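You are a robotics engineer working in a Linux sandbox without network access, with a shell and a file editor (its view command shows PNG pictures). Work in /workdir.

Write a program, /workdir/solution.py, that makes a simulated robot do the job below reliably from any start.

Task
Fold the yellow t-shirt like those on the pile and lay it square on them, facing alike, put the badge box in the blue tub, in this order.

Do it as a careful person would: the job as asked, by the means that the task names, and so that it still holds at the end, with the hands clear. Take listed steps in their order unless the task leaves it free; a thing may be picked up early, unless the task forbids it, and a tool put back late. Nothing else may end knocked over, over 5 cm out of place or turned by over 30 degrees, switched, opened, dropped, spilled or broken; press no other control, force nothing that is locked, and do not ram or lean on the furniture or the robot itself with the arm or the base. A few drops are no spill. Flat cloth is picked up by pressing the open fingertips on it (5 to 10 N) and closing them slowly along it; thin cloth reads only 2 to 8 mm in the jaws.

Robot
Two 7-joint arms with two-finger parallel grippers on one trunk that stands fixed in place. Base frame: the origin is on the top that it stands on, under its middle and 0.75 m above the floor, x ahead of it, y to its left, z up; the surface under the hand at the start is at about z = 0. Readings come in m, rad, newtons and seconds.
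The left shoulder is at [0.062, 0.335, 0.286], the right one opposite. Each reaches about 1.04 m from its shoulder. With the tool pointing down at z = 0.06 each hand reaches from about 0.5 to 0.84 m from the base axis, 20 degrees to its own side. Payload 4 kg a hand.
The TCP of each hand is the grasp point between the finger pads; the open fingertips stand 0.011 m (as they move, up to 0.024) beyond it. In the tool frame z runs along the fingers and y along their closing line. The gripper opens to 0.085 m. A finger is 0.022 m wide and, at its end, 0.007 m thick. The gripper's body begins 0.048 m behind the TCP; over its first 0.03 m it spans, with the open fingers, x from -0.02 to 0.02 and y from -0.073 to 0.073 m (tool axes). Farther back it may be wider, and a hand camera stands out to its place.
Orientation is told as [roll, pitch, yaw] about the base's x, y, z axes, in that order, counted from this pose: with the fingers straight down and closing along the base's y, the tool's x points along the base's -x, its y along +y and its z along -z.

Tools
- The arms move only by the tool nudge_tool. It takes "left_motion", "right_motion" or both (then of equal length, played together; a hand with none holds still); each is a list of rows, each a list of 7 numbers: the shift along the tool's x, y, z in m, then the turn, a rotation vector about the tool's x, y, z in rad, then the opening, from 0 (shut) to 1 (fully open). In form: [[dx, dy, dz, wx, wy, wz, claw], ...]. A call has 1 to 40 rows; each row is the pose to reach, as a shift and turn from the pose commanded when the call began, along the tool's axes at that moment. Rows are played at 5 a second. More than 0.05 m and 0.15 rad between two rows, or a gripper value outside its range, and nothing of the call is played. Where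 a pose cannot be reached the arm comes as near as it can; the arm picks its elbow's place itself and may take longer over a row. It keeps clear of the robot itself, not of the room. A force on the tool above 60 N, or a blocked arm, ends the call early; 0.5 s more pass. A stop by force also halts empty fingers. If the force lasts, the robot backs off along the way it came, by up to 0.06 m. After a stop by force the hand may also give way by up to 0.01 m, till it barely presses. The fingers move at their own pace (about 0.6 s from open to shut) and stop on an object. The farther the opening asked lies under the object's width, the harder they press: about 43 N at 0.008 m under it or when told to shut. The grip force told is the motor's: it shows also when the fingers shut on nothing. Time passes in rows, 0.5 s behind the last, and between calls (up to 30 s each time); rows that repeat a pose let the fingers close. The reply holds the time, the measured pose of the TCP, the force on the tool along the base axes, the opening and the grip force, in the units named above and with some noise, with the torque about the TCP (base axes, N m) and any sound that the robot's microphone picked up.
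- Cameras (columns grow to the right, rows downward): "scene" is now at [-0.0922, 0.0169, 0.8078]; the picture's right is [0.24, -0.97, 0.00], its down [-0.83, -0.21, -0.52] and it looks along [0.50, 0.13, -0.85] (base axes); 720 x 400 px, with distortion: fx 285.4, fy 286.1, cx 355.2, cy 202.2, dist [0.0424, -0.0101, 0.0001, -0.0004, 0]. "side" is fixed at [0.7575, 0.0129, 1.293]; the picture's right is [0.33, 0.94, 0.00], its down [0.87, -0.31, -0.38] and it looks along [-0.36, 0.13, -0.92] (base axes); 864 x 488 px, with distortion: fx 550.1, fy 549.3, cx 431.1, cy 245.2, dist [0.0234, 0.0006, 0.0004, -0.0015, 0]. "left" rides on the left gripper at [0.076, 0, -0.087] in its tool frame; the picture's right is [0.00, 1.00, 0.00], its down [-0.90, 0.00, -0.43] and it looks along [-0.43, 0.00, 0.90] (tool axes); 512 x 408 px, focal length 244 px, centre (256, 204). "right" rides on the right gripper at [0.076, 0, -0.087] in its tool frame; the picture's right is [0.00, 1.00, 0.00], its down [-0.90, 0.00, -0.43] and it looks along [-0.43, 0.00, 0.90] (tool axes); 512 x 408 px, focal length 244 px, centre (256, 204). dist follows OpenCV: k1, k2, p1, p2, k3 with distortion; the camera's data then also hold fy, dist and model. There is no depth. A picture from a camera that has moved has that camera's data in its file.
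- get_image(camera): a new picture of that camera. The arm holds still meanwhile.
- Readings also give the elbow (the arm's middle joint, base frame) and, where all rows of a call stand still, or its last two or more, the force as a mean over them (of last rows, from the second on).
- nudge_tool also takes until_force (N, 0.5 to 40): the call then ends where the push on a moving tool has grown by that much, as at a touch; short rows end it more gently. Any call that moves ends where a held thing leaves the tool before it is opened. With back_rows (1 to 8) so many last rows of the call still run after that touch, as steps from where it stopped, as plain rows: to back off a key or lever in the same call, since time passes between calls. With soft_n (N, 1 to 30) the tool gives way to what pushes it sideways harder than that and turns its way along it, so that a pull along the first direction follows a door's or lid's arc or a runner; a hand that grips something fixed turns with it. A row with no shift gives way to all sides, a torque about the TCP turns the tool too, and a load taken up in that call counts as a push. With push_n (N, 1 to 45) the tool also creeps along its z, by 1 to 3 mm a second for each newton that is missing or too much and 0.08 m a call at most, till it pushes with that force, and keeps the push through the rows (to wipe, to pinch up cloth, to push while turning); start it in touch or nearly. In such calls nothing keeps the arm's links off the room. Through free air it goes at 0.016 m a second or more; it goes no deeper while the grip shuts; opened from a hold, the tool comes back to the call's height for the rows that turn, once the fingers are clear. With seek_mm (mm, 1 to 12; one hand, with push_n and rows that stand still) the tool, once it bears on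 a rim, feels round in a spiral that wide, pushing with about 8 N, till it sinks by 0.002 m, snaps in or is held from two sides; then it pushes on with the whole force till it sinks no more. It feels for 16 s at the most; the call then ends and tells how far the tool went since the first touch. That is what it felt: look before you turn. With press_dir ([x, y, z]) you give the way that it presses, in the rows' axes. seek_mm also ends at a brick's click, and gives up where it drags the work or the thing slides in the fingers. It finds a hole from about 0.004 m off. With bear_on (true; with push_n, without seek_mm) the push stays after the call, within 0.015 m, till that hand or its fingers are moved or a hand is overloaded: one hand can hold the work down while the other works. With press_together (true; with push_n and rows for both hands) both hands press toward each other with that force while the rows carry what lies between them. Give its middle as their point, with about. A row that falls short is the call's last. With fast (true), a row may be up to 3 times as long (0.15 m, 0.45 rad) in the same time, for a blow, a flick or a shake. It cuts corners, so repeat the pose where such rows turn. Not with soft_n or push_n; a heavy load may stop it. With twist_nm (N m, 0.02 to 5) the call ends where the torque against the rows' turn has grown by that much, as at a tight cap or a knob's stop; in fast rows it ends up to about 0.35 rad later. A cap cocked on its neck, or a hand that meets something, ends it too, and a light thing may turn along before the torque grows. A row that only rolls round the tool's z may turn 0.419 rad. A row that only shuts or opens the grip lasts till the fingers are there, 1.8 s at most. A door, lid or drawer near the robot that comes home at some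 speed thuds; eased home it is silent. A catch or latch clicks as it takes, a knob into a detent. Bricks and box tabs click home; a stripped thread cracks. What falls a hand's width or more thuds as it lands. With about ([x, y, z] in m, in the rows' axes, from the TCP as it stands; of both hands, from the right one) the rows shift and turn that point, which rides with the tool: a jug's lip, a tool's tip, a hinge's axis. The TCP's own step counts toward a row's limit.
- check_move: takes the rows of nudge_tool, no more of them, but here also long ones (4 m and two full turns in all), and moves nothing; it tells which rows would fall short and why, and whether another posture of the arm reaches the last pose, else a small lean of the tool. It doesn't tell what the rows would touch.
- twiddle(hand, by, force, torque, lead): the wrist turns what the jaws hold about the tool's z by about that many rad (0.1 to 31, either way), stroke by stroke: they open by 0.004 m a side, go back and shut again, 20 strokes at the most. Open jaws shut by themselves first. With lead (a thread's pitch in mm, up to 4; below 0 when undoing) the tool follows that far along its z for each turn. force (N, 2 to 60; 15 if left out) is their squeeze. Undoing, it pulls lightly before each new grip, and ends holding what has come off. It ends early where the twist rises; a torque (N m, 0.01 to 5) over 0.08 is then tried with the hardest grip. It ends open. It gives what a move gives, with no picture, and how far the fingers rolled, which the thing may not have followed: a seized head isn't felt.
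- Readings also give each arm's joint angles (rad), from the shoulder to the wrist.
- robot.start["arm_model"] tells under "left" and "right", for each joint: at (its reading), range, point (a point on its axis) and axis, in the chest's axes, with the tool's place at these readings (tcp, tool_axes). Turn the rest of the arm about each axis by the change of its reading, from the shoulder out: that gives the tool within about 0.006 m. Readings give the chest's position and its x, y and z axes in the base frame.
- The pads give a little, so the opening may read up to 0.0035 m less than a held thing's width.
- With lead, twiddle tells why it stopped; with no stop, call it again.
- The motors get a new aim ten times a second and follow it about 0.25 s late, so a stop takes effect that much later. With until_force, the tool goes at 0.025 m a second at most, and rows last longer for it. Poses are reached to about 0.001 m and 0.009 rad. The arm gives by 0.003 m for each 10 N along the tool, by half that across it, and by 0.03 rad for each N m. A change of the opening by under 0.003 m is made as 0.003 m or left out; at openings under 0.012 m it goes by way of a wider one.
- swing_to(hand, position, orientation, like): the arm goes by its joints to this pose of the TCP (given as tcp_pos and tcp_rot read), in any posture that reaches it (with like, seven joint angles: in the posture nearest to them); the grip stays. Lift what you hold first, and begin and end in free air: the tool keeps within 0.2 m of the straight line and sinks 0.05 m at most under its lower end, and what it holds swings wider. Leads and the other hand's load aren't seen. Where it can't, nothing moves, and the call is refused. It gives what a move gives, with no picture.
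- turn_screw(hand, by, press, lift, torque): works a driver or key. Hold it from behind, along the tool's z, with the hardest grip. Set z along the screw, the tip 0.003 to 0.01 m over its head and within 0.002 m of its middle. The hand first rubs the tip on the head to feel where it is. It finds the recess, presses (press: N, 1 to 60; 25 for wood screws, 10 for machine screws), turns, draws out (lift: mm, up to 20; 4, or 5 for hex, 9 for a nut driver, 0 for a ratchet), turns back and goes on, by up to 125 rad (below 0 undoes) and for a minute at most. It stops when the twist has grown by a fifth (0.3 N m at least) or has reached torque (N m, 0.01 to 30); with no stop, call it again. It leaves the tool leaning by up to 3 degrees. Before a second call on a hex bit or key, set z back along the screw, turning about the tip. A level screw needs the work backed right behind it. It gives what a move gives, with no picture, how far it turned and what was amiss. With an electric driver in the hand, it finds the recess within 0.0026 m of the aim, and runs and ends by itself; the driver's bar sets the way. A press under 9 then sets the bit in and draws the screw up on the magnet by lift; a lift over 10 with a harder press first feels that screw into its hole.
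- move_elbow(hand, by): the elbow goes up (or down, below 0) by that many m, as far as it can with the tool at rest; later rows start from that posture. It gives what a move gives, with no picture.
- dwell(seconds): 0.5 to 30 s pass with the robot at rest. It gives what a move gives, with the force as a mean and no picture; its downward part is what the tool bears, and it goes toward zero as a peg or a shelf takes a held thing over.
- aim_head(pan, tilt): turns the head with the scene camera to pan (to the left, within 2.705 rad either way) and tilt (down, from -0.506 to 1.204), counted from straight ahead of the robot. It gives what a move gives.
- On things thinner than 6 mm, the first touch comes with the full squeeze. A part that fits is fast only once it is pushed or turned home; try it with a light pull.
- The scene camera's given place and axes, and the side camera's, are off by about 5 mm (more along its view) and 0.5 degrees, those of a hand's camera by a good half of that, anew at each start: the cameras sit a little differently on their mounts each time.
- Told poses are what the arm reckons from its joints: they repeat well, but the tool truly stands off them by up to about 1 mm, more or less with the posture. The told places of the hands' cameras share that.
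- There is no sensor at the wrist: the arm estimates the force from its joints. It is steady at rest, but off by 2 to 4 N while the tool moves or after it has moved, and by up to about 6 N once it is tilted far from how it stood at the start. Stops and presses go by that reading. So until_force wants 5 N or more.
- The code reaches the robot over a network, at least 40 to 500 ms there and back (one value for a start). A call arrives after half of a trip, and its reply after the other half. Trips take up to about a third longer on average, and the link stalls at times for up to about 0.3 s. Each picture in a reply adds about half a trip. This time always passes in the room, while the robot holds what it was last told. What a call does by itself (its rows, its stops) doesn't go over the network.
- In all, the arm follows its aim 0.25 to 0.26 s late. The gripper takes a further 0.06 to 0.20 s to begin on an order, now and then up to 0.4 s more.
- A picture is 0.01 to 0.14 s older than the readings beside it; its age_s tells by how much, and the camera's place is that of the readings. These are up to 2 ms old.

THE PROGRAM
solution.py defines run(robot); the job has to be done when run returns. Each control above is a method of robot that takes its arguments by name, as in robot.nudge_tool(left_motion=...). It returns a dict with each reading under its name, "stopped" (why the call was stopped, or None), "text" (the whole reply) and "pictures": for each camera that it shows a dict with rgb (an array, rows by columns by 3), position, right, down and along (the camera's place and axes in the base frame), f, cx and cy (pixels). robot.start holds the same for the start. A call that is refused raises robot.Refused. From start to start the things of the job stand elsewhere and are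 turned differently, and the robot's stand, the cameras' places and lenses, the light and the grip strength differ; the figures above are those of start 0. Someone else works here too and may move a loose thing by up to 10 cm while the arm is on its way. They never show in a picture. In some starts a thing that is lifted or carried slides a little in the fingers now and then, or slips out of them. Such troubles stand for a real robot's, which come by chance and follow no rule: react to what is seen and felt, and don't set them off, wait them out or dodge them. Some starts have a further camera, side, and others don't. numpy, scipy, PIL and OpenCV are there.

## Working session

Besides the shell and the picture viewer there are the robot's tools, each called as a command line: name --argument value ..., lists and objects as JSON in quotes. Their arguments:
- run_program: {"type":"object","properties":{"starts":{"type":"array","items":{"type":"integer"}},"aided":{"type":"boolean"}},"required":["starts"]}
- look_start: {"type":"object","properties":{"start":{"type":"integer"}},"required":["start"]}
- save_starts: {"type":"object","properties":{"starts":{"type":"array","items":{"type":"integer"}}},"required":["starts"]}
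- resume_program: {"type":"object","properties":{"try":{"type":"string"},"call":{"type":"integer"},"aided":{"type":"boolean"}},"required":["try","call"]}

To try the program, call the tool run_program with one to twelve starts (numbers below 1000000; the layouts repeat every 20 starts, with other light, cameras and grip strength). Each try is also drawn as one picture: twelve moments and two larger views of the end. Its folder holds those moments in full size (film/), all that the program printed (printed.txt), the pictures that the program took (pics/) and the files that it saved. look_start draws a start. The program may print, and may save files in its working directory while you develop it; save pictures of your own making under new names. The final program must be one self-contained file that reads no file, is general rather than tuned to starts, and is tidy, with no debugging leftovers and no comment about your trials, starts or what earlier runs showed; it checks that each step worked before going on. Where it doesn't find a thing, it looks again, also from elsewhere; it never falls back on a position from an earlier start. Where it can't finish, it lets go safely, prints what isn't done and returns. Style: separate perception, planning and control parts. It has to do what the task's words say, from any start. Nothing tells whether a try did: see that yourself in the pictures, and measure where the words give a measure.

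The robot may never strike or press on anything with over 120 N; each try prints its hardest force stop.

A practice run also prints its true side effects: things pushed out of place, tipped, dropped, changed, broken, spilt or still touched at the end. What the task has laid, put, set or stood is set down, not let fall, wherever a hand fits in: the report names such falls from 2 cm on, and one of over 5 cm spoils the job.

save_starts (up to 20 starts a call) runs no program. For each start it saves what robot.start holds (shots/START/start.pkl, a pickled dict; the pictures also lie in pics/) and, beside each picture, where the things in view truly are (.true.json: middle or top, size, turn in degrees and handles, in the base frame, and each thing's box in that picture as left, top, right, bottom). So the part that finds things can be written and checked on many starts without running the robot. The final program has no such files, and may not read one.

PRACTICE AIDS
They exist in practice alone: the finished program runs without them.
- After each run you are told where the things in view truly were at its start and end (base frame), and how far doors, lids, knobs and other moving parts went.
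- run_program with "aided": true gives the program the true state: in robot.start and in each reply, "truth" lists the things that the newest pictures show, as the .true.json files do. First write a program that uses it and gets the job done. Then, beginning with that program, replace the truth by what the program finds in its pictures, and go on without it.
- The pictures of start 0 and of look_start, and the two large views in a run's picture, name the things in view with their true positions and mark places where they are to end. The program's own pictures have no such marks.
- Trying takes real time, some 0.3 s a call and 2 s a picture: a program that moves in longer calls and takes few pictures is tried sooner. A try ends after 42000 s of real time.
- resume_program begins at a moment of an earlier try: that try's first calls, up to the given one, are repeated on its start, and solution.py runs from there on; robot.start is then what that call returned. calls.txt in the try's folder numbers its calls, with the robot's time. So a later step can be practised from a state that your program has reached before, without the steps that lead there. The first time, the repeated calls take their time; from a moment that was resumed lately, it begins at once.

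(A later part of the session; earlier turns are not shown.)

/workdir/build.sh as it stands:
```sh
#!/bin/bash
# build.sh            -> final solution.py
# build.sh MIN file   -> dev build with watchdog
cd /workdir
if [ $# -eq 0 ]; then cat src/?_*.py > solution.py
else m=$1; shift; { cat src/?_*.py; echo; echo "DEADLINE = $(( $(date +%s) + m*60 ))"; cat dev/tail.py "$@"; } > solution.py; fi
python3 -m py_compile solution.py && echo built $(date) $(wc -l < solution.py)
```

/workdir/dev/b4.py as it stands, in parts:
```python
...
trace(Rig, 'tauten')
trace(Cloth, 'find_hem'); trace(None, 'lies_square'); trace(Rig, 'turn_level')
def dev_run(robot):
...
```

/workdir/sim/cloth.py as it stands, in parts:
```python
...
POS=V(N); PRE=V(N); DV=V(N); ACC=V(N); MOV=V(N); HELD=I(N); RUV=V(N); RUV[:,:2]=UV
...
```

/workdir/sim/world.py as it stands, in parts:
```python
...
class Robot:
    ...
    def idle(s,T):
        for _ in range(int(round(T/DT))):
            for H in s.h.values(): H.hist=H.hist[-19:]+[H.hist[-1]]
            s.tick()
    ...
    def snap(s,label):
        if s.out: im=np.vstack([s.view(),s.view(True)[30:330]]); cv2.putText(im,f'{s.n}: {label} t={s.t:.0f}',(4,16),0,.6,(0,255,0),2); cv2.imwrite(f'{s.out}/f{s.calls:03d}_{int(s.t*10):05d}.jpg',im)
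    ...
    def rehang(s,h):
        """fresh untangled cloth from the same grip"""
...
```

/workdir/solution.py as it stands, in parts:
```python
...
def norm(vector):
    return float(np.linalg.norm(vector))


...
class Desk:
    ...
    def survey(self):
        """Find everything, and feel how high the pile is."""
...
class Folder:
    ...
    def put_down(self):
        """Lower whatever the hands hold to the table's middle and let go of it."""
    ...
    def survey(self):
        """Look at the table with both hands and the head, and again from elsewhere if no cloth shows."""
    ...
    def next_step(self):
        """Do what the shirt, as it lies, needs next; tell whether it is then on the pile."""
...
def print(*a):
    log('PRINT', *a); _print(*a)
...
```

```bash
cd /workdir; grep -n "trace(" dev/trace.py dev/b4.py; sed -i "s/^trace(Cloth, 'find_hem'); /trace(Cloth, 'find_hem'); trace(Cloth, 'find_fold'); /" dev/b4.py dev/trace.py; grep -n "find_fold" dev/*.py | grep trace; cat dev/b4.py; cat sim/devtest2.py; grep -n "def " sim/world.py
```

```text
dev/trace.py:1:for _n in ('pick_up', 'pick_up_at', 'shake_out', 'hang_up', 'find_tip', 'take_tip', 'hand_over', 'take_corners', 'check_on_pile', 'look_closely'): trace(Folder, _n)
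dev/trace.py:2:trace(Folder, 'pinch', ('left', 'right'))
dev/trace.py:3:for _n in ('lay_doubled', 'stretch', 'spread', 'fold_in_half', 'lay_on_pile'): trace(Folder, _n, ('side',))
dev/trace.py:4:for _n in ('survey', 'find_basket', 'find_pile', 'find_box', 'find_tray', 'find_tub', 'slide_basket', 'slide_board', 'slide_tray', 'put_box_in_tub'): trace(Desk, _n)
dev/trace.py:5:for _n in ('is_halved', 'hanging_tip', 'collar_grip', 'sleeve_grip', 'end_grips', 'fold_misfits', 'shoulder_spots', 'seam_spots'): trace(None, _n)
dev/b4.py:22:trace(Rig, 'tauten')
dev/b4.py:23:trace(Cloth, 'find_hem'); trace(None, 'lies_square'); trace(Rig, 'turn_level')
dev/b4.py:23:trace(Cloth, 'find_hem'); trace(Cloth, 'find_fold'); trace(None, 'lies_square'); trace(Rig, 'turn_level')
_sq = lies_square
def _truth(): 
    t = PX.truth.get('yellow t-shirt') or {}
    return {k: t[k] for k in ('corners', 'neck', 'top_z', 'lies_open') if k in t}
def lies_square(relief, place, pile):
    t = collar_place(pile); m = PRINT_ZONE.mean(0); ok = _sq(relief, place, pile)
    log(f'  SQUARE [{PX.n}] offset', t.local(place.world(m)) - m, 'angle', round(wrap(place.angle - t.angle), 1),
        'edges', relief.edges().round(3).tolist(), 'strays', relief.strays(),
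        'rise', np.percentile(relief.rise, (80, 95, 99.5)), ok, _truth())
    im = cv2.applyColorMap(np.uint8(np.clip((relief.rise + 0.02) / 0.09, 0, 1) * 255), cv2.COLORMAP_JET) * relief.cloth[..., None].astype(np.uint8)
    box = np.array([(-pile.size[1] / 2, 0), (pile.size[1] / 2, pile.size[0])]); c = np.rint((box - (-0.2, -0.05)) / CELL).astype(int)
    cv2.rectangle(im, tuple(map(int, c[0, ::-1])), tuple(map(int, c[1, ::-1])), (255, 255, 255)); cv2.imwrite(f'relief{PX.n:03d}.png', im)
    PX.snap('side', 'scene')
    log(f'  LAID [{PX.n}] 0 {LOOP_ROOM} {LAY_TURNS[0]}')
    return ok
_ih = is_halved
def is_halved(cloth, place, pile):
    ok = _ih(cloth, place, pile); length = pile.size[0]; m = fold_misfits(cloth, place, length)
    chest = place.world(grid((-0.15, 0.055), (0.15, length - 0.03), 0.01)); cover = (cloth.distance(chest) < 0).mean()
    log('  HALVED', ok, m, 'angle', round(place.angle, 1), 'cover', round(cover, 3), 'neckline', round(abs(cloth.distance(place.world(top_edge(np.linspace(-0.13, 0.13, 27))))).max(), 3))
    return ok
trace(Rig, 'tauten')
trace(Cloth, 'find_hem'); trace(Cloth, 'find_fold'); trace(None, 'lies_square'); trace(Rig, 'turn_level')
def dev_run(robot):
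    _run(robot); PX.snap('side', 'scene'); log(f'FINAL [{PX.n}]', _truth())
"""run the dev build in the stand-in, with the shirt put into the halved state before each fold step that needs it"""
import os,sys,shutil
os.environ['OMP_NUM_THREADS']=os.environ['OPENBLAS_NUM_THREADS']='1'
from world import *
cv2.setNumThreads(1)
n=int(sys.argv[1]); out=f'/workdir/sim/o/000_start{n}'; shutil.rmtree(out,ignore_errors=True); os.makedirs(out); os.chdir(out)
R=Robot(n,out=out,**{'lb':.016,'comp':.03,**eval('dict('+','.join(sys.argv[2:])+')')})
g={'__name__':'sol'}; exec(compile(open('/workdir/solution.py').read(),'solution.py','exec'),g)
def halved(o=(.48,-.19),ang=0,fold=.365,skew=0):
    r=.008; u,v=-C.UV[:,0],C.UV[:,1]; s=v-(fold-r)-skew*u; a=np.clip(s/r,0,np.pi)
    V=np.where(s>0,fold-r+skew*u+r*np.sin(a)-np.maximum(s-np.pi*r,0),v); z=r*(1+np.cos(a))
    C.POS[:,:2]=g['Place'](*o,ang).world(np.c_[u,V]); C.POS[:,2]=.002+z; C.DV[:]=0; R.quiet=0; R.idle(1.5)
F=g['Folder']; _ft=F.take_tip
def _take_tip(self,holder):
    R.rehang(holder); R.idle(.4); return _ft(self,holder)
F.take_tip=_take_tip
_ld=F.lay_doubled
def ld(self,*a): _ld(self,*a); halved()
F.lay_doubled=ld
_fo=F.fold
def fo(self): halved(); _fo(self)
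F.fold=fo
_sq=g['_sq']; g['_sq']=lambda *a:(_sq(*a),True)[1]
g['run'](R); print({k:(np.round(T.c-T.c0,3).tolist()) for k,T in R.th.items()},'sim',round(R.t),'awake',round(R.awake),R.warnings[:10])
7:def tipz(w): return float(np.interp(w,[.013,.029,.042,.059,.072,.085],[.024,.0236,.022,.019,.0157,.011]))
8:def Rz(a): c,s=np.cos(a),np.sin(a); return np.array([[c,-s,0],[s,c,0],[0,0,1]])
9:def segdist(a,b,c,d):
14:    def __init__(s,t,mat):
18:    def local(s,p): return (p-s.c)@Rz(s.yaw)
19:    def walls(s):
23:    def __init__(s,start,h):
25:    def reset(s):
27:    def pack(s,p,R,J): return np.vstack([p,R,J])
28:    def caps(s):
36:    def __init__(s,n,out=None,verbose=True,layers=9,**par):
49:    def heap(s):
59:    def warn(s,key,*a):
63:    def support(s,p):
69:    def grip(s,H,w0):
105:    def tick(s):
166:    def check(s,A,B,R):
185:    def idle(s,T):
189:    def reply(s,stopped=None):
194:    def nudge_tool(s,left_motion=None,right_motion=None,fast=False,until_force=None,push_n=None):
222:    def swing_to(s,hand,position,orientation,like=None):
228:    def dwell(s,seconds): s.calls+=1; s.idle(seconds+.6); return s.reply()
229:    def aim_head(s,pan,tilt): s.calls+=1; s.head=[pan,tilt]; s.idle(1.4); return s.reply()
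230:    def get_image(s,camera):
234:    def parts(s,arms=True):
245:    def picture(s,cam):
253:    def view(s,top=False,size=(480,360)):
256:    def snap(s,label):
258:    def save(s,f):
260:    def load(s,f):
262:    def held_uv(s,h): H=s.h[h]; return C.SUV[H.att].round(2)
263:    def point(s,u,v): return C.samples([int(np.argmin(np.hypot(*(C.SUV-[u,v]).T)))])[0]
264:    def rehang(s,h):
```

```bash
cd /workdir; ./build.sh 100000 dev/trace.py dev/b4.py; cat > sim/devtest3.py <<'EOF'
"""dev build in the stand-in, beginning with a doubled shirt: N ufold face layer mirror steps"""
import os,sys,shutil
os.environ['OMP_NUM_THREADS']=os.environ['OPENBLAS_NUM_THREADS']='1'
from world import *
cv2.setNumThreads(1)
n=int(sys.argv[1]); uf,face,layer,mirror,steps=map(float,sys.argv[2:7]); out=f'/workdir/sim/o/000_start{n}'; shutil.rmtree(out,ignore_errors=True); os.makedirs(out); os.chdir(out)
R=Robot(n,out=out,lb=.016,comp=.03)
g={'__name__':'sol'}; exec(compile(open('/workdir/solution.py').read(),'solution.py','exec'),g)
def doubled():
    u,v=C.UV[:,0]*face*mirror,C.UV[:,1]; a=np.array([-.235,.68]); b=g['top_edge'](uf); d=(b-a)/np.linalg.norm(b-a); nrm=np.array([d[1],-d[0]])
    P=np.c_[u,v]-a; t=P@d; s=P@nrm; r=.008; ang=np.clip(s/r,-np.pi/2,np.pi/2)
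    X=r-r*np.cos(ang)+np.maximum(abs(s)-r*np.pi/2,0); z=r+layer*r*np.sin(ang)
    C.POS[:,0]=.225+X; C.POS[:,1]=.155+mirror*(.385-t); C.POS[:,2]=.002+z; C.DV[:]=0; R.quiet=0; R.idle(1.5); R.snap('doubled')
F=g['Folder']; _ft=F.take_tip
def _take_tip(self,holder):
    R.rehang(holder); R.idle(.4); return _ft(self,holder)
F.take_tip=_take_tip
def fo(self):
    doubled()
    for _ in range(int(steps)):
        try: self.next_step()
        except g['Trouble'] as t: print('TROUBLE',t); self.put_down()
    self.survey(); raise g['Stop']()
F.fold=fo
g['run'](R); print({k:(np.round(T.c-T.c0,3).tolist()) for k,T in R.th.items()},'sim',round(R.t),'awake',round(R.awake),R.warnings[:10])
EOF
cd sim; (time timeout 550 python3 devtest3.py 1 0.2 1 -1 1 2 > a.txt 2>&1 &  timeout 550 python3 devtest3.py 2 0.37 -1 1 1 2 > b.txt 2>&1; wait); cat a.txt b.txt; for n in 1 2; do grep -E "PRINT|next_step|find_neck|find_fold|find_print|_grip|stretch|shake_out|TROUBLE|Traceback|Error|^END|tauten|spread" o/000_start$n/log.txt | cut -c1-200; done
```

```text
built Sat Jan 2 02:42:48 UTC 2027 1743
!! [25] t=41.2 hand touches basket 13
{'basket': [0.0, -0.278, 0.0], 'board': [0.0, 0.0, 0.0], 'pile': [0.0, 0.0, 0.0], 'box': [0.0, 0.0, 0.0], 'tub': [0.0, 0.0, 0.0], 'tray': [0.0, 0.0, 0.0]} sim 123 awake 65 ['!! [25] t=41.2 hand touches basket 13']
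!! [25] t=41.2 hand touches basket 13
{'basket': [0.0, -0.262, 0.0], 'board': [0.0, 0.0, 0.0], 'pile': [0.0, 0.0, 0.0], 'box': [0.0, 0.0, 0.0], 'tub': [0.0, 0.0, 0.0], 'tray': [0.0, 0.0, 0.0]} sim 175 awake 113 ['!! [25] t=41.2 hand touches basket 13']
> [27] t=47.1 next_step
  find_print 9.0000 None area 0.200
< [31] t=51.4 find_fold ([0.247 0.496],[ 0.404 -0.203])
  find_neck 9.0000 None area 0.200
> [31] stretch
< [38] t=65.0 tauten None
< [40] t=70.4 stretch None
> [40] t=70.4 next_step
  find_print 9.0000 P([ 0.555 -0.077] 46) area 0.208
< [44] t=73.6 find_fold None
> [44] shake_out
< [44] t=73.6 sleeve_grip None
< [44] t=73.6 collar_grip (right,[[0.589 0.016]
< [72] t=120.5 shake_out None
END 122.3 Sat Jan  2 02:43:18 2027
> [27] t=46.9 next_step
  find_print 9.0000 None area 0.234
< [31] t=51.2 find_fold ([0.236 0.487],[ 0.268 -0.205])
  find_neck 9.0000 P([ 0.585 -0.078] 50) area 0.234
> [31] spread
< [38] t=68.7 spread None
< [44] t=76.4 tauten None
> [48] t=88.3 next_step
  find_print 9.0000 P([ 0.471 -0.137] -3) area 0.135
  find_print 9.0000 P([ 0.472 -0.136] -3) area 0.136
< [54] t=94.1 find_fold None
> [54] shake_out
< [54] t=94.1 sleeve_grip None
< [54] t=94.1 collar_grip (right,[[ 0.564 -0.1  ]
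< [108] t=172.1 shake_out None
END 173.9 Sat Jan  2 02:43:34 2027
real	0m30.285s
user	0m26.836s
sys	0m0.206s
```

```bash
cd /workdir/sim; (timeout 550 python3 devtest3.py 3 0.37 1 1 1 2 > a.txt 2>&1 &  timeout 550 python3 devtest3.py 4 0.37 1 1 -1 2 > b.txt 2>&1; wait); cat a.txt b.txt; (timeout 550 python3 devtest3.py 5 0.2 -1 -1 1 2 > a.txt 2>&1 &  timeout 550 python3 devtest3.py 6 0.2 -1 1 -1 3 > b.txt 2>&1; wait); cat a.txt b.txt; for n in 3 4 5 6; do echo == $n; grep -E "PRINT|next_step|find_neck|find_fold|find_print|_grip|stretch|shake_out|TROUBLE|Traceback|Error|^END|tauten|spread|STOP |take_tip" o/000_start$n/log.txt | cut -c1-200; done; python3 - <<'EOF'
import glob,cv2,numpy as np
t=[cv2.resize(cv2.imread(f),None,fx=.5,fy=.5) for n in (1,3,4,5,6) for f in sorted(glob.glob(f'/workdir/sim/o/000_start{n}/m*print.png'))]
while len(t)%5: t.append(t[0]*0)
cv2.imwrite('/workdir/sim/v.png',np.vstack([np.hstack(t[i:i+5]) for i in range(0,len(t),5)]))
EOF
```

```text
!! [37] t=58.0 hand touches basket 13
TROUBLE the end of the hanging shirt cannot be gripped
{'basket': [0.0, -0.275, 0.0], 'board': [0.0, 0.0, 0.0], 'pile': [0.0, 0.0, 0.0], 'box': [0.04, 0.07, 0.0], 'tub': [0.0, 0.0, 0.0], 'tray': [0.028, 0.067, 0.0]} sim 200 awake 117 ['!! [37] t=58.0 hand touches basket 13']
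!! [25] t=41.2 hand touches basket 16
{'basket': [0.0, -0.264, 0.0], 'board': [0.0, 0.0, 0.0], 'pile': [0.0, 0.0, 0.0], 'box': [0.0, 0.0, 0.0], 'tub': [0.0, 0.0, 0.0], 'tray': [0.0, 0.0, 0.0]} sim 129 awake 62 ['!! [25] t=41.2 hand touches basket 16']
!! [25] t=41.2 hand touches basket 14
!! [45] t=75.4 cloth touches box
!! [47] t=77.6 cloth touches box
!! [48] t=78.4 cloth touches box
{'basket': [0.0, -0.227, 0.0], 'board': [0.0, 0.0, 0.0], 'pile': [0.0, 0.0, 0.0], 'box': [0.0, 0.0, 0.0], 'tub': [0.0, 0.0, 0.0], 'tray': [0.0, 0.0, 0.0]} sim 126 awake 71 ['!! [25] t=41.2 hand touches basket 14', '!! [45] t=75.4 cloth touches box', '!! [47] t=77.6 cloth touches box', '!! [48] t=78.4 cloth touches box']
!! [28] t=41.4 hand touches box 3
!! [38] t=57.4 hand touches box 3
!! [47] t=73.2 hand touches basket 13
{'basket': [0.0, -0.266, 0.0], 'board': [0.0, 0.0, 0.0], 'pile': [0.0, 0.0, 0.0], 'box': [0.076, 0.091, 0.0], 'tub': [0.0, 0.0, 0.0], 'tray': [0.074, 0.082, 0.0]} sim 202 awake 102 ['!! [28] t=41.4 hand touches box 3', '!! [38] t=57.4 hand touches box 3', '!! [47] t=73.2 hand touches basket 13']
== 3
   [17] nudge_tool 14 {'until_force': 6} t=29.8 dt=2.5 real=0 02:43 STOP force
> [39] t=64.0 next_step
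  find_print 9.0000 P([ 0.588 -0.078] 49) area 0.233
< [43] t=68.3 find_fold ([0.239 0.481],[ 0.253 -0.207])
  find_neck 9.0000 P([ 0.586 -0.077] 50) area 0.233
> [43] shake_out
< [43] t=68.3 sleeve_grip (left,([ 0.252 -0.207]),88.739)
< [43] t=68.3 collar_grip (right,[[0.618 0.016]
> [50] take_tip
< [76] t=112.7 take_tip TROUBLE the end of the hanging shirt cannot be gripped
< [76] t=112.7 take_corners TROUBLE the end of the hanging shirt cannot be gripped
< [76] t=112.7 lay_doubled TROUBLE the end of the hanging shirt cannot be gripped
< [76] t=112.7 shake_out TROUBLE the end of the hanging shirt cannot be gripped
> [81] t=123.0 next_step
  find_print 9.0000 None area 0.042
< [85] t=125.6 find_fold None
> [85] shake_out
> [90] take_tip
< [103] t=154.4 take_tip None
> [105] take_tip
< [110] t=165.5 take_tip None
> [112] take_tip
< [119] t=177.1 take_tip None
> [121] take_tip
< [126] t=188.2 take_tip None
< [129] t=197.7 shake_out None
END 199.5 Sat Jan  2 02:44:36 2027
== 4
   [17] nudge_tool 14 {'until_force': 6} t=29.8 dt=2.5 real=0 02:43 STOP force
> [27] t=46.9 next_step
  find_print 9.0000 P([0.586 0.39 ] 131) area 0.238
< [31] t=51.2 find_fold ([0.247 0.524],[ 0.229 -0.181])
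  find_neck 9.0000 P([0.585 0.388] 130) area 0.238
> [31] shake_out
< [31] t=51.2 sleeve_grip (left,([0.669 0.01 ]),170.512)
< [31] t=51.2 collar_grip (left,[[0.614 0.296]
> [38] take_tip
< [45] t=76.8 take_tip None
< [48] t=86.4 shake_out None
> [48] t=86.4 next_step
  find_print 9.0000 None area 0.228
< [52] t=88.2 find_fold ([0.238 0.502],[ 0.216 -0.194])
  find_neck 9.0000 P([0.54  0.395] 133) area 0.228
> [52] spread
< [59] t=106.7 spread None
< [65] t=114.4 tauten None
END 128.1 Sat Jan  2 02:44:17 2027
== 5
   [17] nudge_tool 14 {'until_force': 6} t=29.8 dt=2.5 real=0 02:44 STOP force
> [27] t=46.5 next_step
  find_print 9.0000 None area 0.201
< [31] t=50.8 find_fold ([0.243 0.499],[ 0.404 -0.203])
  find_neck 9.0000 None area 0.201
> [31] stretch
< [38] t=64.2 tauten None
< [40] t=69.6 stretch None
> [40] t=69.6 next_step
  find_print 9.0000 None area 0.140
< [44] t=72.8 find_fold None
> [44] shake_out
> [52] take_tip
< [67] t=102.8 take_tip None
> [69] take_tip
< [74] t=113.9 take_tip None
< [77] t=123.4 shake_out None
END 125.2 Sat Jan  2 02:45:08 2027
== 6
   [17] nudge_tool 14 {'until_force': 6} t=29.8 dt=2.5 real=0 02:44 STOP force
> [49] t=78.9 next_step
  find_print 9.0000 None area 0.201
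< [53] t=83.2 find_fold ([0.402 0.508],[ 0.244 -0.193])
  find_neck 9.0000 None area 0.201
> [53] stretch
< [60] t=96.2 tauten None
< [62] t=101.6 stretch None
> [62] t=101.6 next_step
  find_print 9.0000 None area 0.146
< [66] t=104.7 find_fold ([0.243 0.495],[ 0.21  -0.195])
  find_neck 9.0000 None area 0.146
> [66] shake_out
< [66] t=104.7 end_grips ((left,([0.243 0.495]),87.256),(right,([ 0.21  -0.195]),87.256))
> [73] take_tip
< [80] t=130.4 take_tip None
< [83] t=140.0 shake_out None
> [83] t=140.0 next_step
  find_print 9.0000 None area 0.162
< [87] t=141.7 find_fold ([0.248 0.493],[ 0.228 -0.187])
  find_neck 9.0000 None area 0.162
> [87] shake_out
< [87] t=141.7 end_grips ((right,([ 0.228 -0.187]),88.304),(left,([0.248 0.493]),88.304))
> [94] take_tip
< [103] t=168.0 take_tip None
> [105] take_tip
< [110] t=179.1 take_tip None
> [112] take_tip
< [117] t=190.4 take_tip None
< [120] t=199.9 shake_out None
END 201.7 Sat Jan  2 02:45:23 2027
```

View /workdir/sim/v.png

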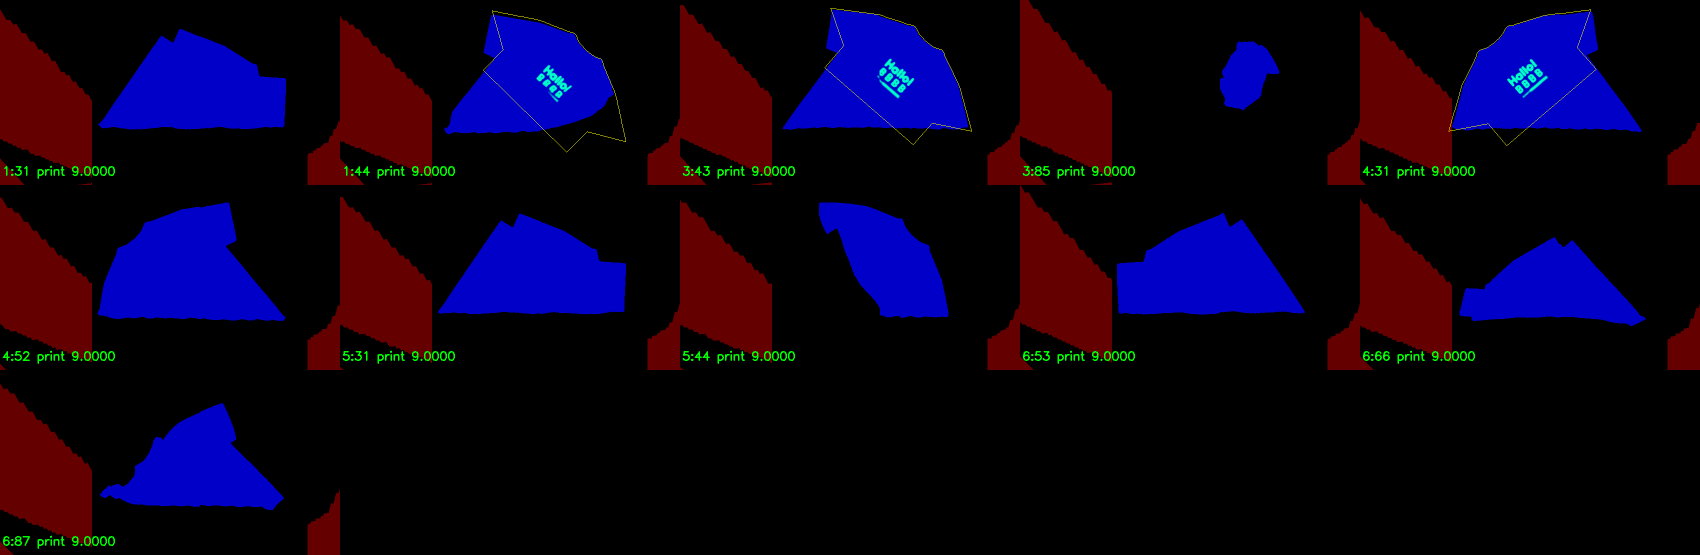

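```bash
cd /workdir/sim; grep -A32 "> \[31\] stretch" o/000_start5/log.txt | cut -c1-170; grep -A45 "> \[43\] shake_out" o/000_start3/log.txt | cut -c1-170 | tail -32; grep -E "hanging_tip|find_tip" o/000_start3/log.txt | head -20;  sed -n 69,165p world.py
```

```text
> [31] stretch
> [31] pinch
   [32] nudge_tool 16 {'fast': True} t=55.4 dt=4.6 real=1 02:44 
        l [0.242 0.504 0.026] F[-1.   0.3  1.4] w=0.045 g=0.0 q[-0.9  0.6  0.1  2.4 -0.5  0.4 -0.3]
        r [ 0.404 -0.203  0.025] F[-0.1  0.3 -0.1] w=0.045 g=0.0 q[ 0.2  0.6 -0.2  2.1  0.4  0.4  1.1]
   [33] nudge_tool 5 {'push_n': 8.0} t=57.5 dt=2.1 real=1 02:44 
        l [0.242 0.503 0.026] F[ 0.5 -0.1 26.5] w=0.0035 g=40.0 q[-1.   0.6  0.   2.4 -0.5  0.4 -0.3]
        r [ 0.404 -0.203  0.024] F[ 0.3  1.6 26.9] w=0.0032 g=40.0 q[ 0.2  0.7 -0.2  2.1  0.3  0.4  1.1]
< [33] t=57.5 pinch None
   [34] get_image  {'camera': 'left'} t=57.5 dt=0.0 real=0 02:44 
   [35] get_image  {'camera': 'right'} t=57.5 dt=0.0 real=0 02:44 
   [36] nudge_tool 17 {'fast': True} t=62.1 dt=4.6 real=1 02:44 
        l [0.719 0.511 0.474] F[-0.2 -1.1 -0.3] w=0.0035 g=40.0 q[-0.2  0.6  0.2  0.7 -0.1  1.4 -1.3]
        r [ 0.719 -0.206  0.477] F[-0.3  1.2 -0.8] w=0.0032 g=40.0 q[ 0.1  0.6 -0.1  0.6  0.1  1.5  1.4]
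   stance [ 0.73   0.155  0.46  90.   ] 0.718
   [37] nudge_tool 1  t=63.0 dt=0.9 real=0 02:44 
        l [0.717 0.51  0.52 ] F[ 0.4 -1.7  0.2] w=0.0035 g=40.0 q[-0.2  0.5  0.2  0.6 -0.1  1.4 -1.3]
        r [ 0.717 -0.206  0.52 ] F[-0.8  2.  -0.9] w=0.0032 g=40.0 q[ 0.1  0.5 -0.1  0.6  0.1  1.4  1.4]
   stance [ 0.73   0.155  0.5   90.   ] 0.718
   [38] nudge_tool 2 {'until_force': 5} t=64.2 dt=1.2 real=0 02:44 
        l [0.717 0.516 0.52 ] F[-0.3 -1.3 -0.5] w=0.0035 g=40.0 q[-0.2  0.6  0.2  0.6 -0.1  1.4 -1.3]
        r [ 0.717 -0.212  0.52 ] F[-0.   2.7 -1.4] w=0.0032 g=40.0 q[ 0.1  0.5 -0.1  0.6  0.1  1.4  1.4]
< [38] t=64.2 tauten None
   [39] nudge_tool 14 {'fast': True} t=67.8 dt=3.6 real=1 02:44 
        l [0.237 0.522 0.039] F[ 0.7 -0.5 -1.2] w=0.0035 g=40.0 q[-0.8  0.5  0.1  2.3 -0.1  0.4 -0.7]
        r [ 0.24  -0.207  0.038] F[-0.1  1.4 -0.5] w=0.0032 g=40.0 q[ 0.5  0.6 -0.1  2.3  0.1  0.5  0.9]
   stance [ 0.235  0.155  0.015 90.   ] 0.73
   [40] nudge_tool 5  t=69.6 dt=1.8 real=1 02:44 
        l [0.245 0.531 0.148] F[ 0.5  0.  -0.9] w=0.0385 g=0.0 q[-0.8  0.2  0.1  2.2 -0.   0.8 -0.7]
        r [ 0.263 -0.191  0.145] F[0.2 0.3 0.4] w=0.0382 g=0.0 q[ 0.5  0.3 -0.1  2.2  0.   0.9  0.9]
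< [40] t=69.6 stretch None
STATE 40 '80049550040000000000007d94288c0470696c6594288c0142948c166e756d70792e5f636f72652e6d756c74696172726179948c067363616c61729493948c056e756d7079948c056474797065949394
> [40] t=69.6 next_step
< [46] t=76.8 pinch None
   [47] get_image  {'camera': 'left'} t=76.8 dt=0.0 real=0 02:44 
   [48] get_image  {'camera': 'right'} t=76.8 dt=0.0 real=0 02:44 
< [48] t=76.8 pick_up_at left
> [48] lay_doubled
> [48] hang_up
   [49] nudge_tool 23 {'fast': True} t=82.6 dt=5.8 real=1 02:44 
        l [0.583 0.097 0.962] F[ 0.2  0.3 -0.7] w=0.0039 g=40.0 q[ 0.1  0.2  0.2  0.6 -1.1  0.9  0.7]
   [50] swing_to   t=89.9 dt=7.3 real=0 02:44 
        r [ 0.505 -0.303  0.352] F[0.3 0.  0. ] w=0.085 g=0.0 q[-0.6  0.6  0.1  2.  -1.3  1.7 -0.6]
< [50] t=89.9 turn_level None
< [50] t=89.9 hang_up None
> [50] take_corners
> [50] take_tip
> [50] find_tip
   [51] get_image  {'camera': 'scene'} t=89.9 dt=0.0 real=0 02:44 
   [52] nudge_tool 4 {'fast': True} t=92.0 dt=2.1 real=0 02:44 
        r [ 0.518 -0.096  0.216] F[0.4 0.2 0.1] w=0.085 g=0.0 q[-0.3  1.  -0.2  2.2 -1.8  1.4  0.1]
   [53] get_image  {'camera': 'scene'} t=92.0 dt=0.0 real=0 02:44 
   [54] get_image  {'camera': 'right'} t=92.0 dt=0.0 real=0 02:44 
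< [54] t=92.0 hanging_tip [0.58  0.127 0.246]
   [55] get_image  {'camera': 'scene'} t=92.0 dt=0.0 real=0 02:44 
   [56] get_image  {'camera': 'right'} t=92.0 dt=0.0 real=0 02:44 
< [56] t=92.0 hanging_tip [0.584 0.127 0.247]
< [56] t=92.0 find_tip [0.582 0.127 0.246]
   [57] nudge_tool 6 {'fast': True} t=95.7 dt=3.7 real=1 02:44 
        r [0.58  0.124 0.246] F[-0.2  0.  -0.6] w=0.0 g=40.0 q[ 0.2  1.  -0.4  1.9 -2.3  1.1  0. ]
   [58] nudge_tool 3 {'fast': True} t=97.1 dt=1.4 real=0 02:44 
        r [ 0.518 -0.096  0.246] F[-0.5  0.3  0.2] w=0.085 g=0.0 q[-0.3  0.9 -0.2  2.2 -1.8  1.4  0. ]
> [58] find_tip
   [59] get_image  {'camera': 'scene'} t=97.1 dt=0.0 real=0 02:44 
   [60] get_image  {'camera': 'right'} t=97.1 dt=0.0 real=0 02:44 
> [50] find_tip
< [54] t=92.0 hanging_tip [0.58  0.127 0.246]
< [56] t=92.0 hanging_tip [0.584 0.127 0.247]
< [56] t=92.0 find_tip [0.582 0.127 0.246]
> [58] find_tip
< [60] t=97.1 hanging_tip [0.603 0.143 0.255]
< [62] t=97.1 hanging_tip [0.598 0.145 0.259]
< [62] t=97.1 find_tip [0.6   0.144 0.257]
> [64] find_tip
< [66] t=102.4 hanging_tip [0.598 0.135 0.256]
< [68] t=102.4 hanging_tip [0.597 0.133 0.254]
< [68] t=102.4 find_tip [0.597 0.134 0.255]
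> [70] find_tip
< [72] t=107.6 hanging_tip [0.597 0.122 0.269]
< [74] t=107.6 hanging_tip [0.593 0.124 0.269]
< [74] t=107.6 find_tip [0.595 0.123 0.269]
> [90] find_tip
< [94] t=145.5 hanging_tip [ 0.619 -0.082  0.189]
< [96] t=145.5 hanging_tip [ 0.622 -0.08   0.189]
< [96] t=145.5 find_tip [ 0.621 -0.081  0.189]
    def grip(s,H,w0):
        t=tipz(H.w)
        if H.w>w0+1e-6 and H.w>H.stop_w+.003:
            H.att=H.att[:0]; H.loc=H.loc[:0]; H.side=H.side[:0]; H.stop_w=0; H.shut=False
            if H.thing:
                T=s.th[H.thing[0]]; floor=T.s[2]+(.004 if H.thing[0]=='box' else 0)
                if T.c[2]-floor>.012: s.warn('drop',H.thing[0],round(T.c[2]-floor,3))
                T.c[2]=floor; H.thing=None
        if H.w>=w0 or H.shut: return
        for k in('box','basket','tray'):
            T=s.th[k]; l=T.local(H.p); y=abs(H.R[:,1]@Rz(T.yaw)); ax=int(y[:2].argmax()); low=l[2]-t
            if k=='box': hit=(abs(l[:2])<T.s[:2]).all() and low<T.s[2]-.003 and H.w<2*T.s[ax]; wd=2*T.s[ax]-.003
            else: hit=abs(abs(l[ax])-T.s[ax])<.03 and abs(l[1-ax])<T.s[1-ax] and low<T.s[2]-.003 and H.w<.008 and H.R[2,2]<-.8; wd=.004
            if hit:
                T.c+=Rz(T.yaw)[:,ax]*(l[ax] if k=='box' else l[ax]-np.sign(l[ax])*T.s[ax]); H.thing=(k,(T.c-H.p)@H.R,Rz(T.yaw)[:,0]@H.R); H.stop_w=wd; H.shut=True; return
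        if np.abs(C.POS[:,:3]-H.p).max(1).min()>.08: return
        L=(C.samples()-H.p)@H.R; new=[]
        if H.w<.011:
            k=np.where((abs(L[:,0])<.012)&(L[:,2]<t+.001)&(L[:,2]>t-.037)&(abs(L[:,1])<.009))[0]; H.shut=True
            if len(k) or len(H.att): H.stop_w=float(np.clip(.002+len(k)*.00005,.002,.009))
            new=[(i,0) for i in k]; L[:,1]*=.4
        else:
            for g in(1,-1):
                tip=H.p+H.R@np.array([0,g*(H.w/2+.0035),t]); z=min((tip+H.R[:,0]*x)[2] for x in(.011,-.011))
                if z-s.support(tip)<.005 and not (H.side==g).any():
                    new+=[(i,g) for i in np.where((abs(L[:,0])<.012)&(L[:,2]>t-.008)&(L[:,2]<t+.012)&(abs(L[:,1]*g-H.w/2-.0035)<.005))[0]]
            if new and s.layers<9:
                new.sort(key=lambda e:L[e[0],2]); seeds=[]; keep=[]
                for i,g in new:
                    mine=[j for j,f in seeds if f==g]
                    if any(np.linalg.norm(C.SUV[i]-C.SUV[j])<.03 for j in mine): keep.append((i,g))
                    elif len(mine)<s.layers: seeds.append((i,g)); keep.append((i,g))
                new=keep
        for i,g in new:
            if len(H.att)<60 and (not len(H.att) or np.linalg.norm(C.SUV[H.att]-C.SUV[i],axis=1).min()>.013):
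                H.att=np.r_[H.att,i]; H.side=np.r_[H.side,g]; H.loc=np.vstack([H.loc,L[i]-[0,g*H.w/2,t]])
    def tick(s):
        s.t+=DT; caps=[]
        for h,H in s.h.items():
            M=np.mean(H.hist[-20:-5],0); U,_,Vt=np.linalg.svd(M[1:4]); H.R=U@Vt; H.p=M[0].copy(); H.J=M[4:]; w0=H.w
            H.w=float(np.clip(max(H.aim_w,H.stop_w),H.w-.0025,H.w+.0025)); H.F=np.zeros(3)
            if H.p[2]>.08: H.wall=0
            if H.p[2]<.11:
                tips=[H.p+H.R@np.array([x,g*(H.w/2+.0035),tipz(H.w)]) for x in(.011,-.011) for g in(1,-1)]
                B=s.th['board']
                for p in tips:
                    l=B.local(p); d=B.s[:2]-abs(l[:2])
                    if p[2]<.005 and 0<d.min()<.004: ax=int(d.argmin()); sh=-Rz(B.yaw)[:,ax]*np.sign(l[ax])*d.min(); B.c+=sh; s.th['pile'].c+=sh
                K=s.th['basket']
                for p in tips:
                    l=K.local(p); d=l[0]-K.s[0]; side=getattr(H,'wall',0)
                    if p[2]<.06 and abs(l[1])<K.s[1] and abs(d)<.07:
                        if not side: H.wall=side=np.sign(d)
                        if d*side<0:
                            sh=np.array([0,d,0]); inside=(abs(K.local(C.POS[:,:3]))[:,:2]<K.s[:2]).all(1).mean()>.8; K.c+=sh
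                            if inside: C.POS[:,1]+=d
                d=max(s.support(p)-p[2] for p in tips)
                if H.thing: T=s.th[H.thing[0]]; d=max(d,T.s[2]+(.004 if H.thing[0]=='box' else 0)-(H.p+H.R@H.thing[1])[2])
                if d>0: H.p[2]+=d; H.F[2]=d*3300
                if d>.01: s.warn('press',h,round(d*3300))
            s.grip(H,w0); caps.append(H.caps())
            if H.thing: T=s.th[H.thing[0]]; T.c=H.p+H.R@H.thing[1]; x=H.R@H.thing[2]; T.yaw=np.arctan2(x[1],x[0])
        Y,X=s.th['tray'],s.th['box']; l=Y.local(X.c)
        if X.c[2]<.022 and (abs(l[:2])<(.02,.022)).all(): Y.c+=Rz(Y.yaw)@np.r_[l[:2]-np.clip(l[:2],(-.012,-.014),(.012,.014)),0]
        caps.append((np.array([[0,0,0.]]),np.array([[-.14,0,.8]]),np.array([.025])))
        bk=s.th['basket']; Q=bk.c+np.array([[1,1,0],[1,-1,0],[-1,-1,0],[-1,1,0]])*bk.s@Rz(bk.yaw).T
        for z in(-.018,.002,.022): caps.append((Q+[0,0,z],np.roll(Q,1,0)+[0,0,z],np.full(4,.008)))
        caps.append((np.array([[.733,-.44,-.012]]),np.array([[.733,.92,-.012]]),np.array([.0125])))
        A,B,R=(np.concatenate(x) for x in zip(*caps)); s.cap=(A,B,R)
        if s.prev is None: s.prev=(A,B)
        held=sum(len(H.att) for H in s.h.values()); moving=max(abs(A-s.prev[0]).max(),abs(B-s.prev[1]).max())>1e-5
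        if moving and round(s.t/DT)%10==0 and not s.ghost: s.check(A,B,R)
        near=any(np.abs(C.POS[:,:3]-H.p).max(1).min()<.075 for H in s.h.values()) or (moving and s.th['board'].c[1]!=getattr(s,'by',0) and C.POS[:,1].max()>s.th['board'].c[1]-.2); s.by=s.th['board'].c[1]
        if held or near: s.quiet=0
        if s.quiet<25:
            n=len(R); K=5*C.SUB; C.CA[:n,:3]=s.prev[0]; C.CB[:n,:3]=s.prev[1]; C.CAV[:n,:3]=(A-s.prev[0])/K; C.CBV[:n,:3]=(B-s.prev[1])/K; C.CR[:n]=R+.001; C.CMU[:n]=.5; C.CNT[2]=n; C.CSKIP[:]=0
            for j,H in enumerate(s.h.values()):
                if len(H.att): C.CSKIP[[12*j+i for i in(0,1,3,4)]]=1
            bx=[((.3435,.24,-.02),0,(.3935,.68,.02)),((.3475,1.43,-.02),0,(.6,.5,.02))]+[(T.c,T.yaw,T.s) for k,T in s.th.items() if k not in('basket','tray')]
            for k,(c,a,z) in enumerate(bx): C.BV[k,:3]=(c-C.BC[k,:3])/K if k in(2,3) and abs(c-C.BC[k,:3]).max()<.01 else 0; C.BC[k,:3]=c; C.BX[k,:2]=np.cos(a),np.sin(a); C.BY[k,:2]=-np.sin(a),np.cos(a); C.BS[k,:3]=z
            C.CNT[3]=len(bx); C.HELD[:]=0; n=0
            for H in s.h.values():
                m=len(H.att)
                if m:
                    tg=H.p+(H.loc+np.c_[0*H.side,H.side*H.w/2,0*H.side+tipz(H.w)])@H.R.T; old=getattr(H,'tg',np.zeros((0,3))); cur=C.samples(H.att); cur[:len(old)]=old[:m]; H.tg=tg
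                    W=C.SW[H.att]; C.AI[n*3:(n+m)*3]=C.SI[H.att].ravel(); C.AW[n:n+m]=np.c_[W,1/(W*W).sum(1)]; C.AT[n:n+m,:3]=cur; C.AV[n:n+m,:3]=(tg-cur)/K; C.HELD[C.SI[H.att][W>0]]=1; H.sl=slice(n,n+m); n+=m
                    if not H.shut:
                        k=np.abs(C.POS[:,:3]-H.p+[0,0,.02]).max(1)<H.w/2; C.DV[k&(C.HELD==0),2]+=2e-5
                else: H.tg=np.zeros((0,3))
            C.CNT[4]=n; C.AF[:n]=0; x0=C.POS.copy(); C.frames(5); s.awake+=DT
            for H in s.h.values():
                if len(H.att): H.F=H.F-C.AF[H.sl,:3].sum(0)/K*C.MASS/C.HH
            s.quiet=s.quiet+1 if np.percentile(np.abs(C.POS-x0).max(1),98)/DT<.03 else 0
            for k in('box','tub'):
                T=s.th[k]
                if round(s.t/DT)%10==0 and (abs(T.local(C.POS[:,:3]))<T.s+.003).all(1).any(): s.warn('cloth touches',k)
        s.prev=(A,B)
```

```bash
cd /workdir; mkdir -p old/v16; cp src/* old/v16/; ./build.sh 125 dev/trace.py dev/b4.py; df -h /workdir | tail -1; du -sh keep runs
```

```text
built Sat Jan 2 02:45:57 UTC 2027 1743
/dev/vda        252G  9.4G   72G  12% /
1.9G	keep
1.5G	runs
```

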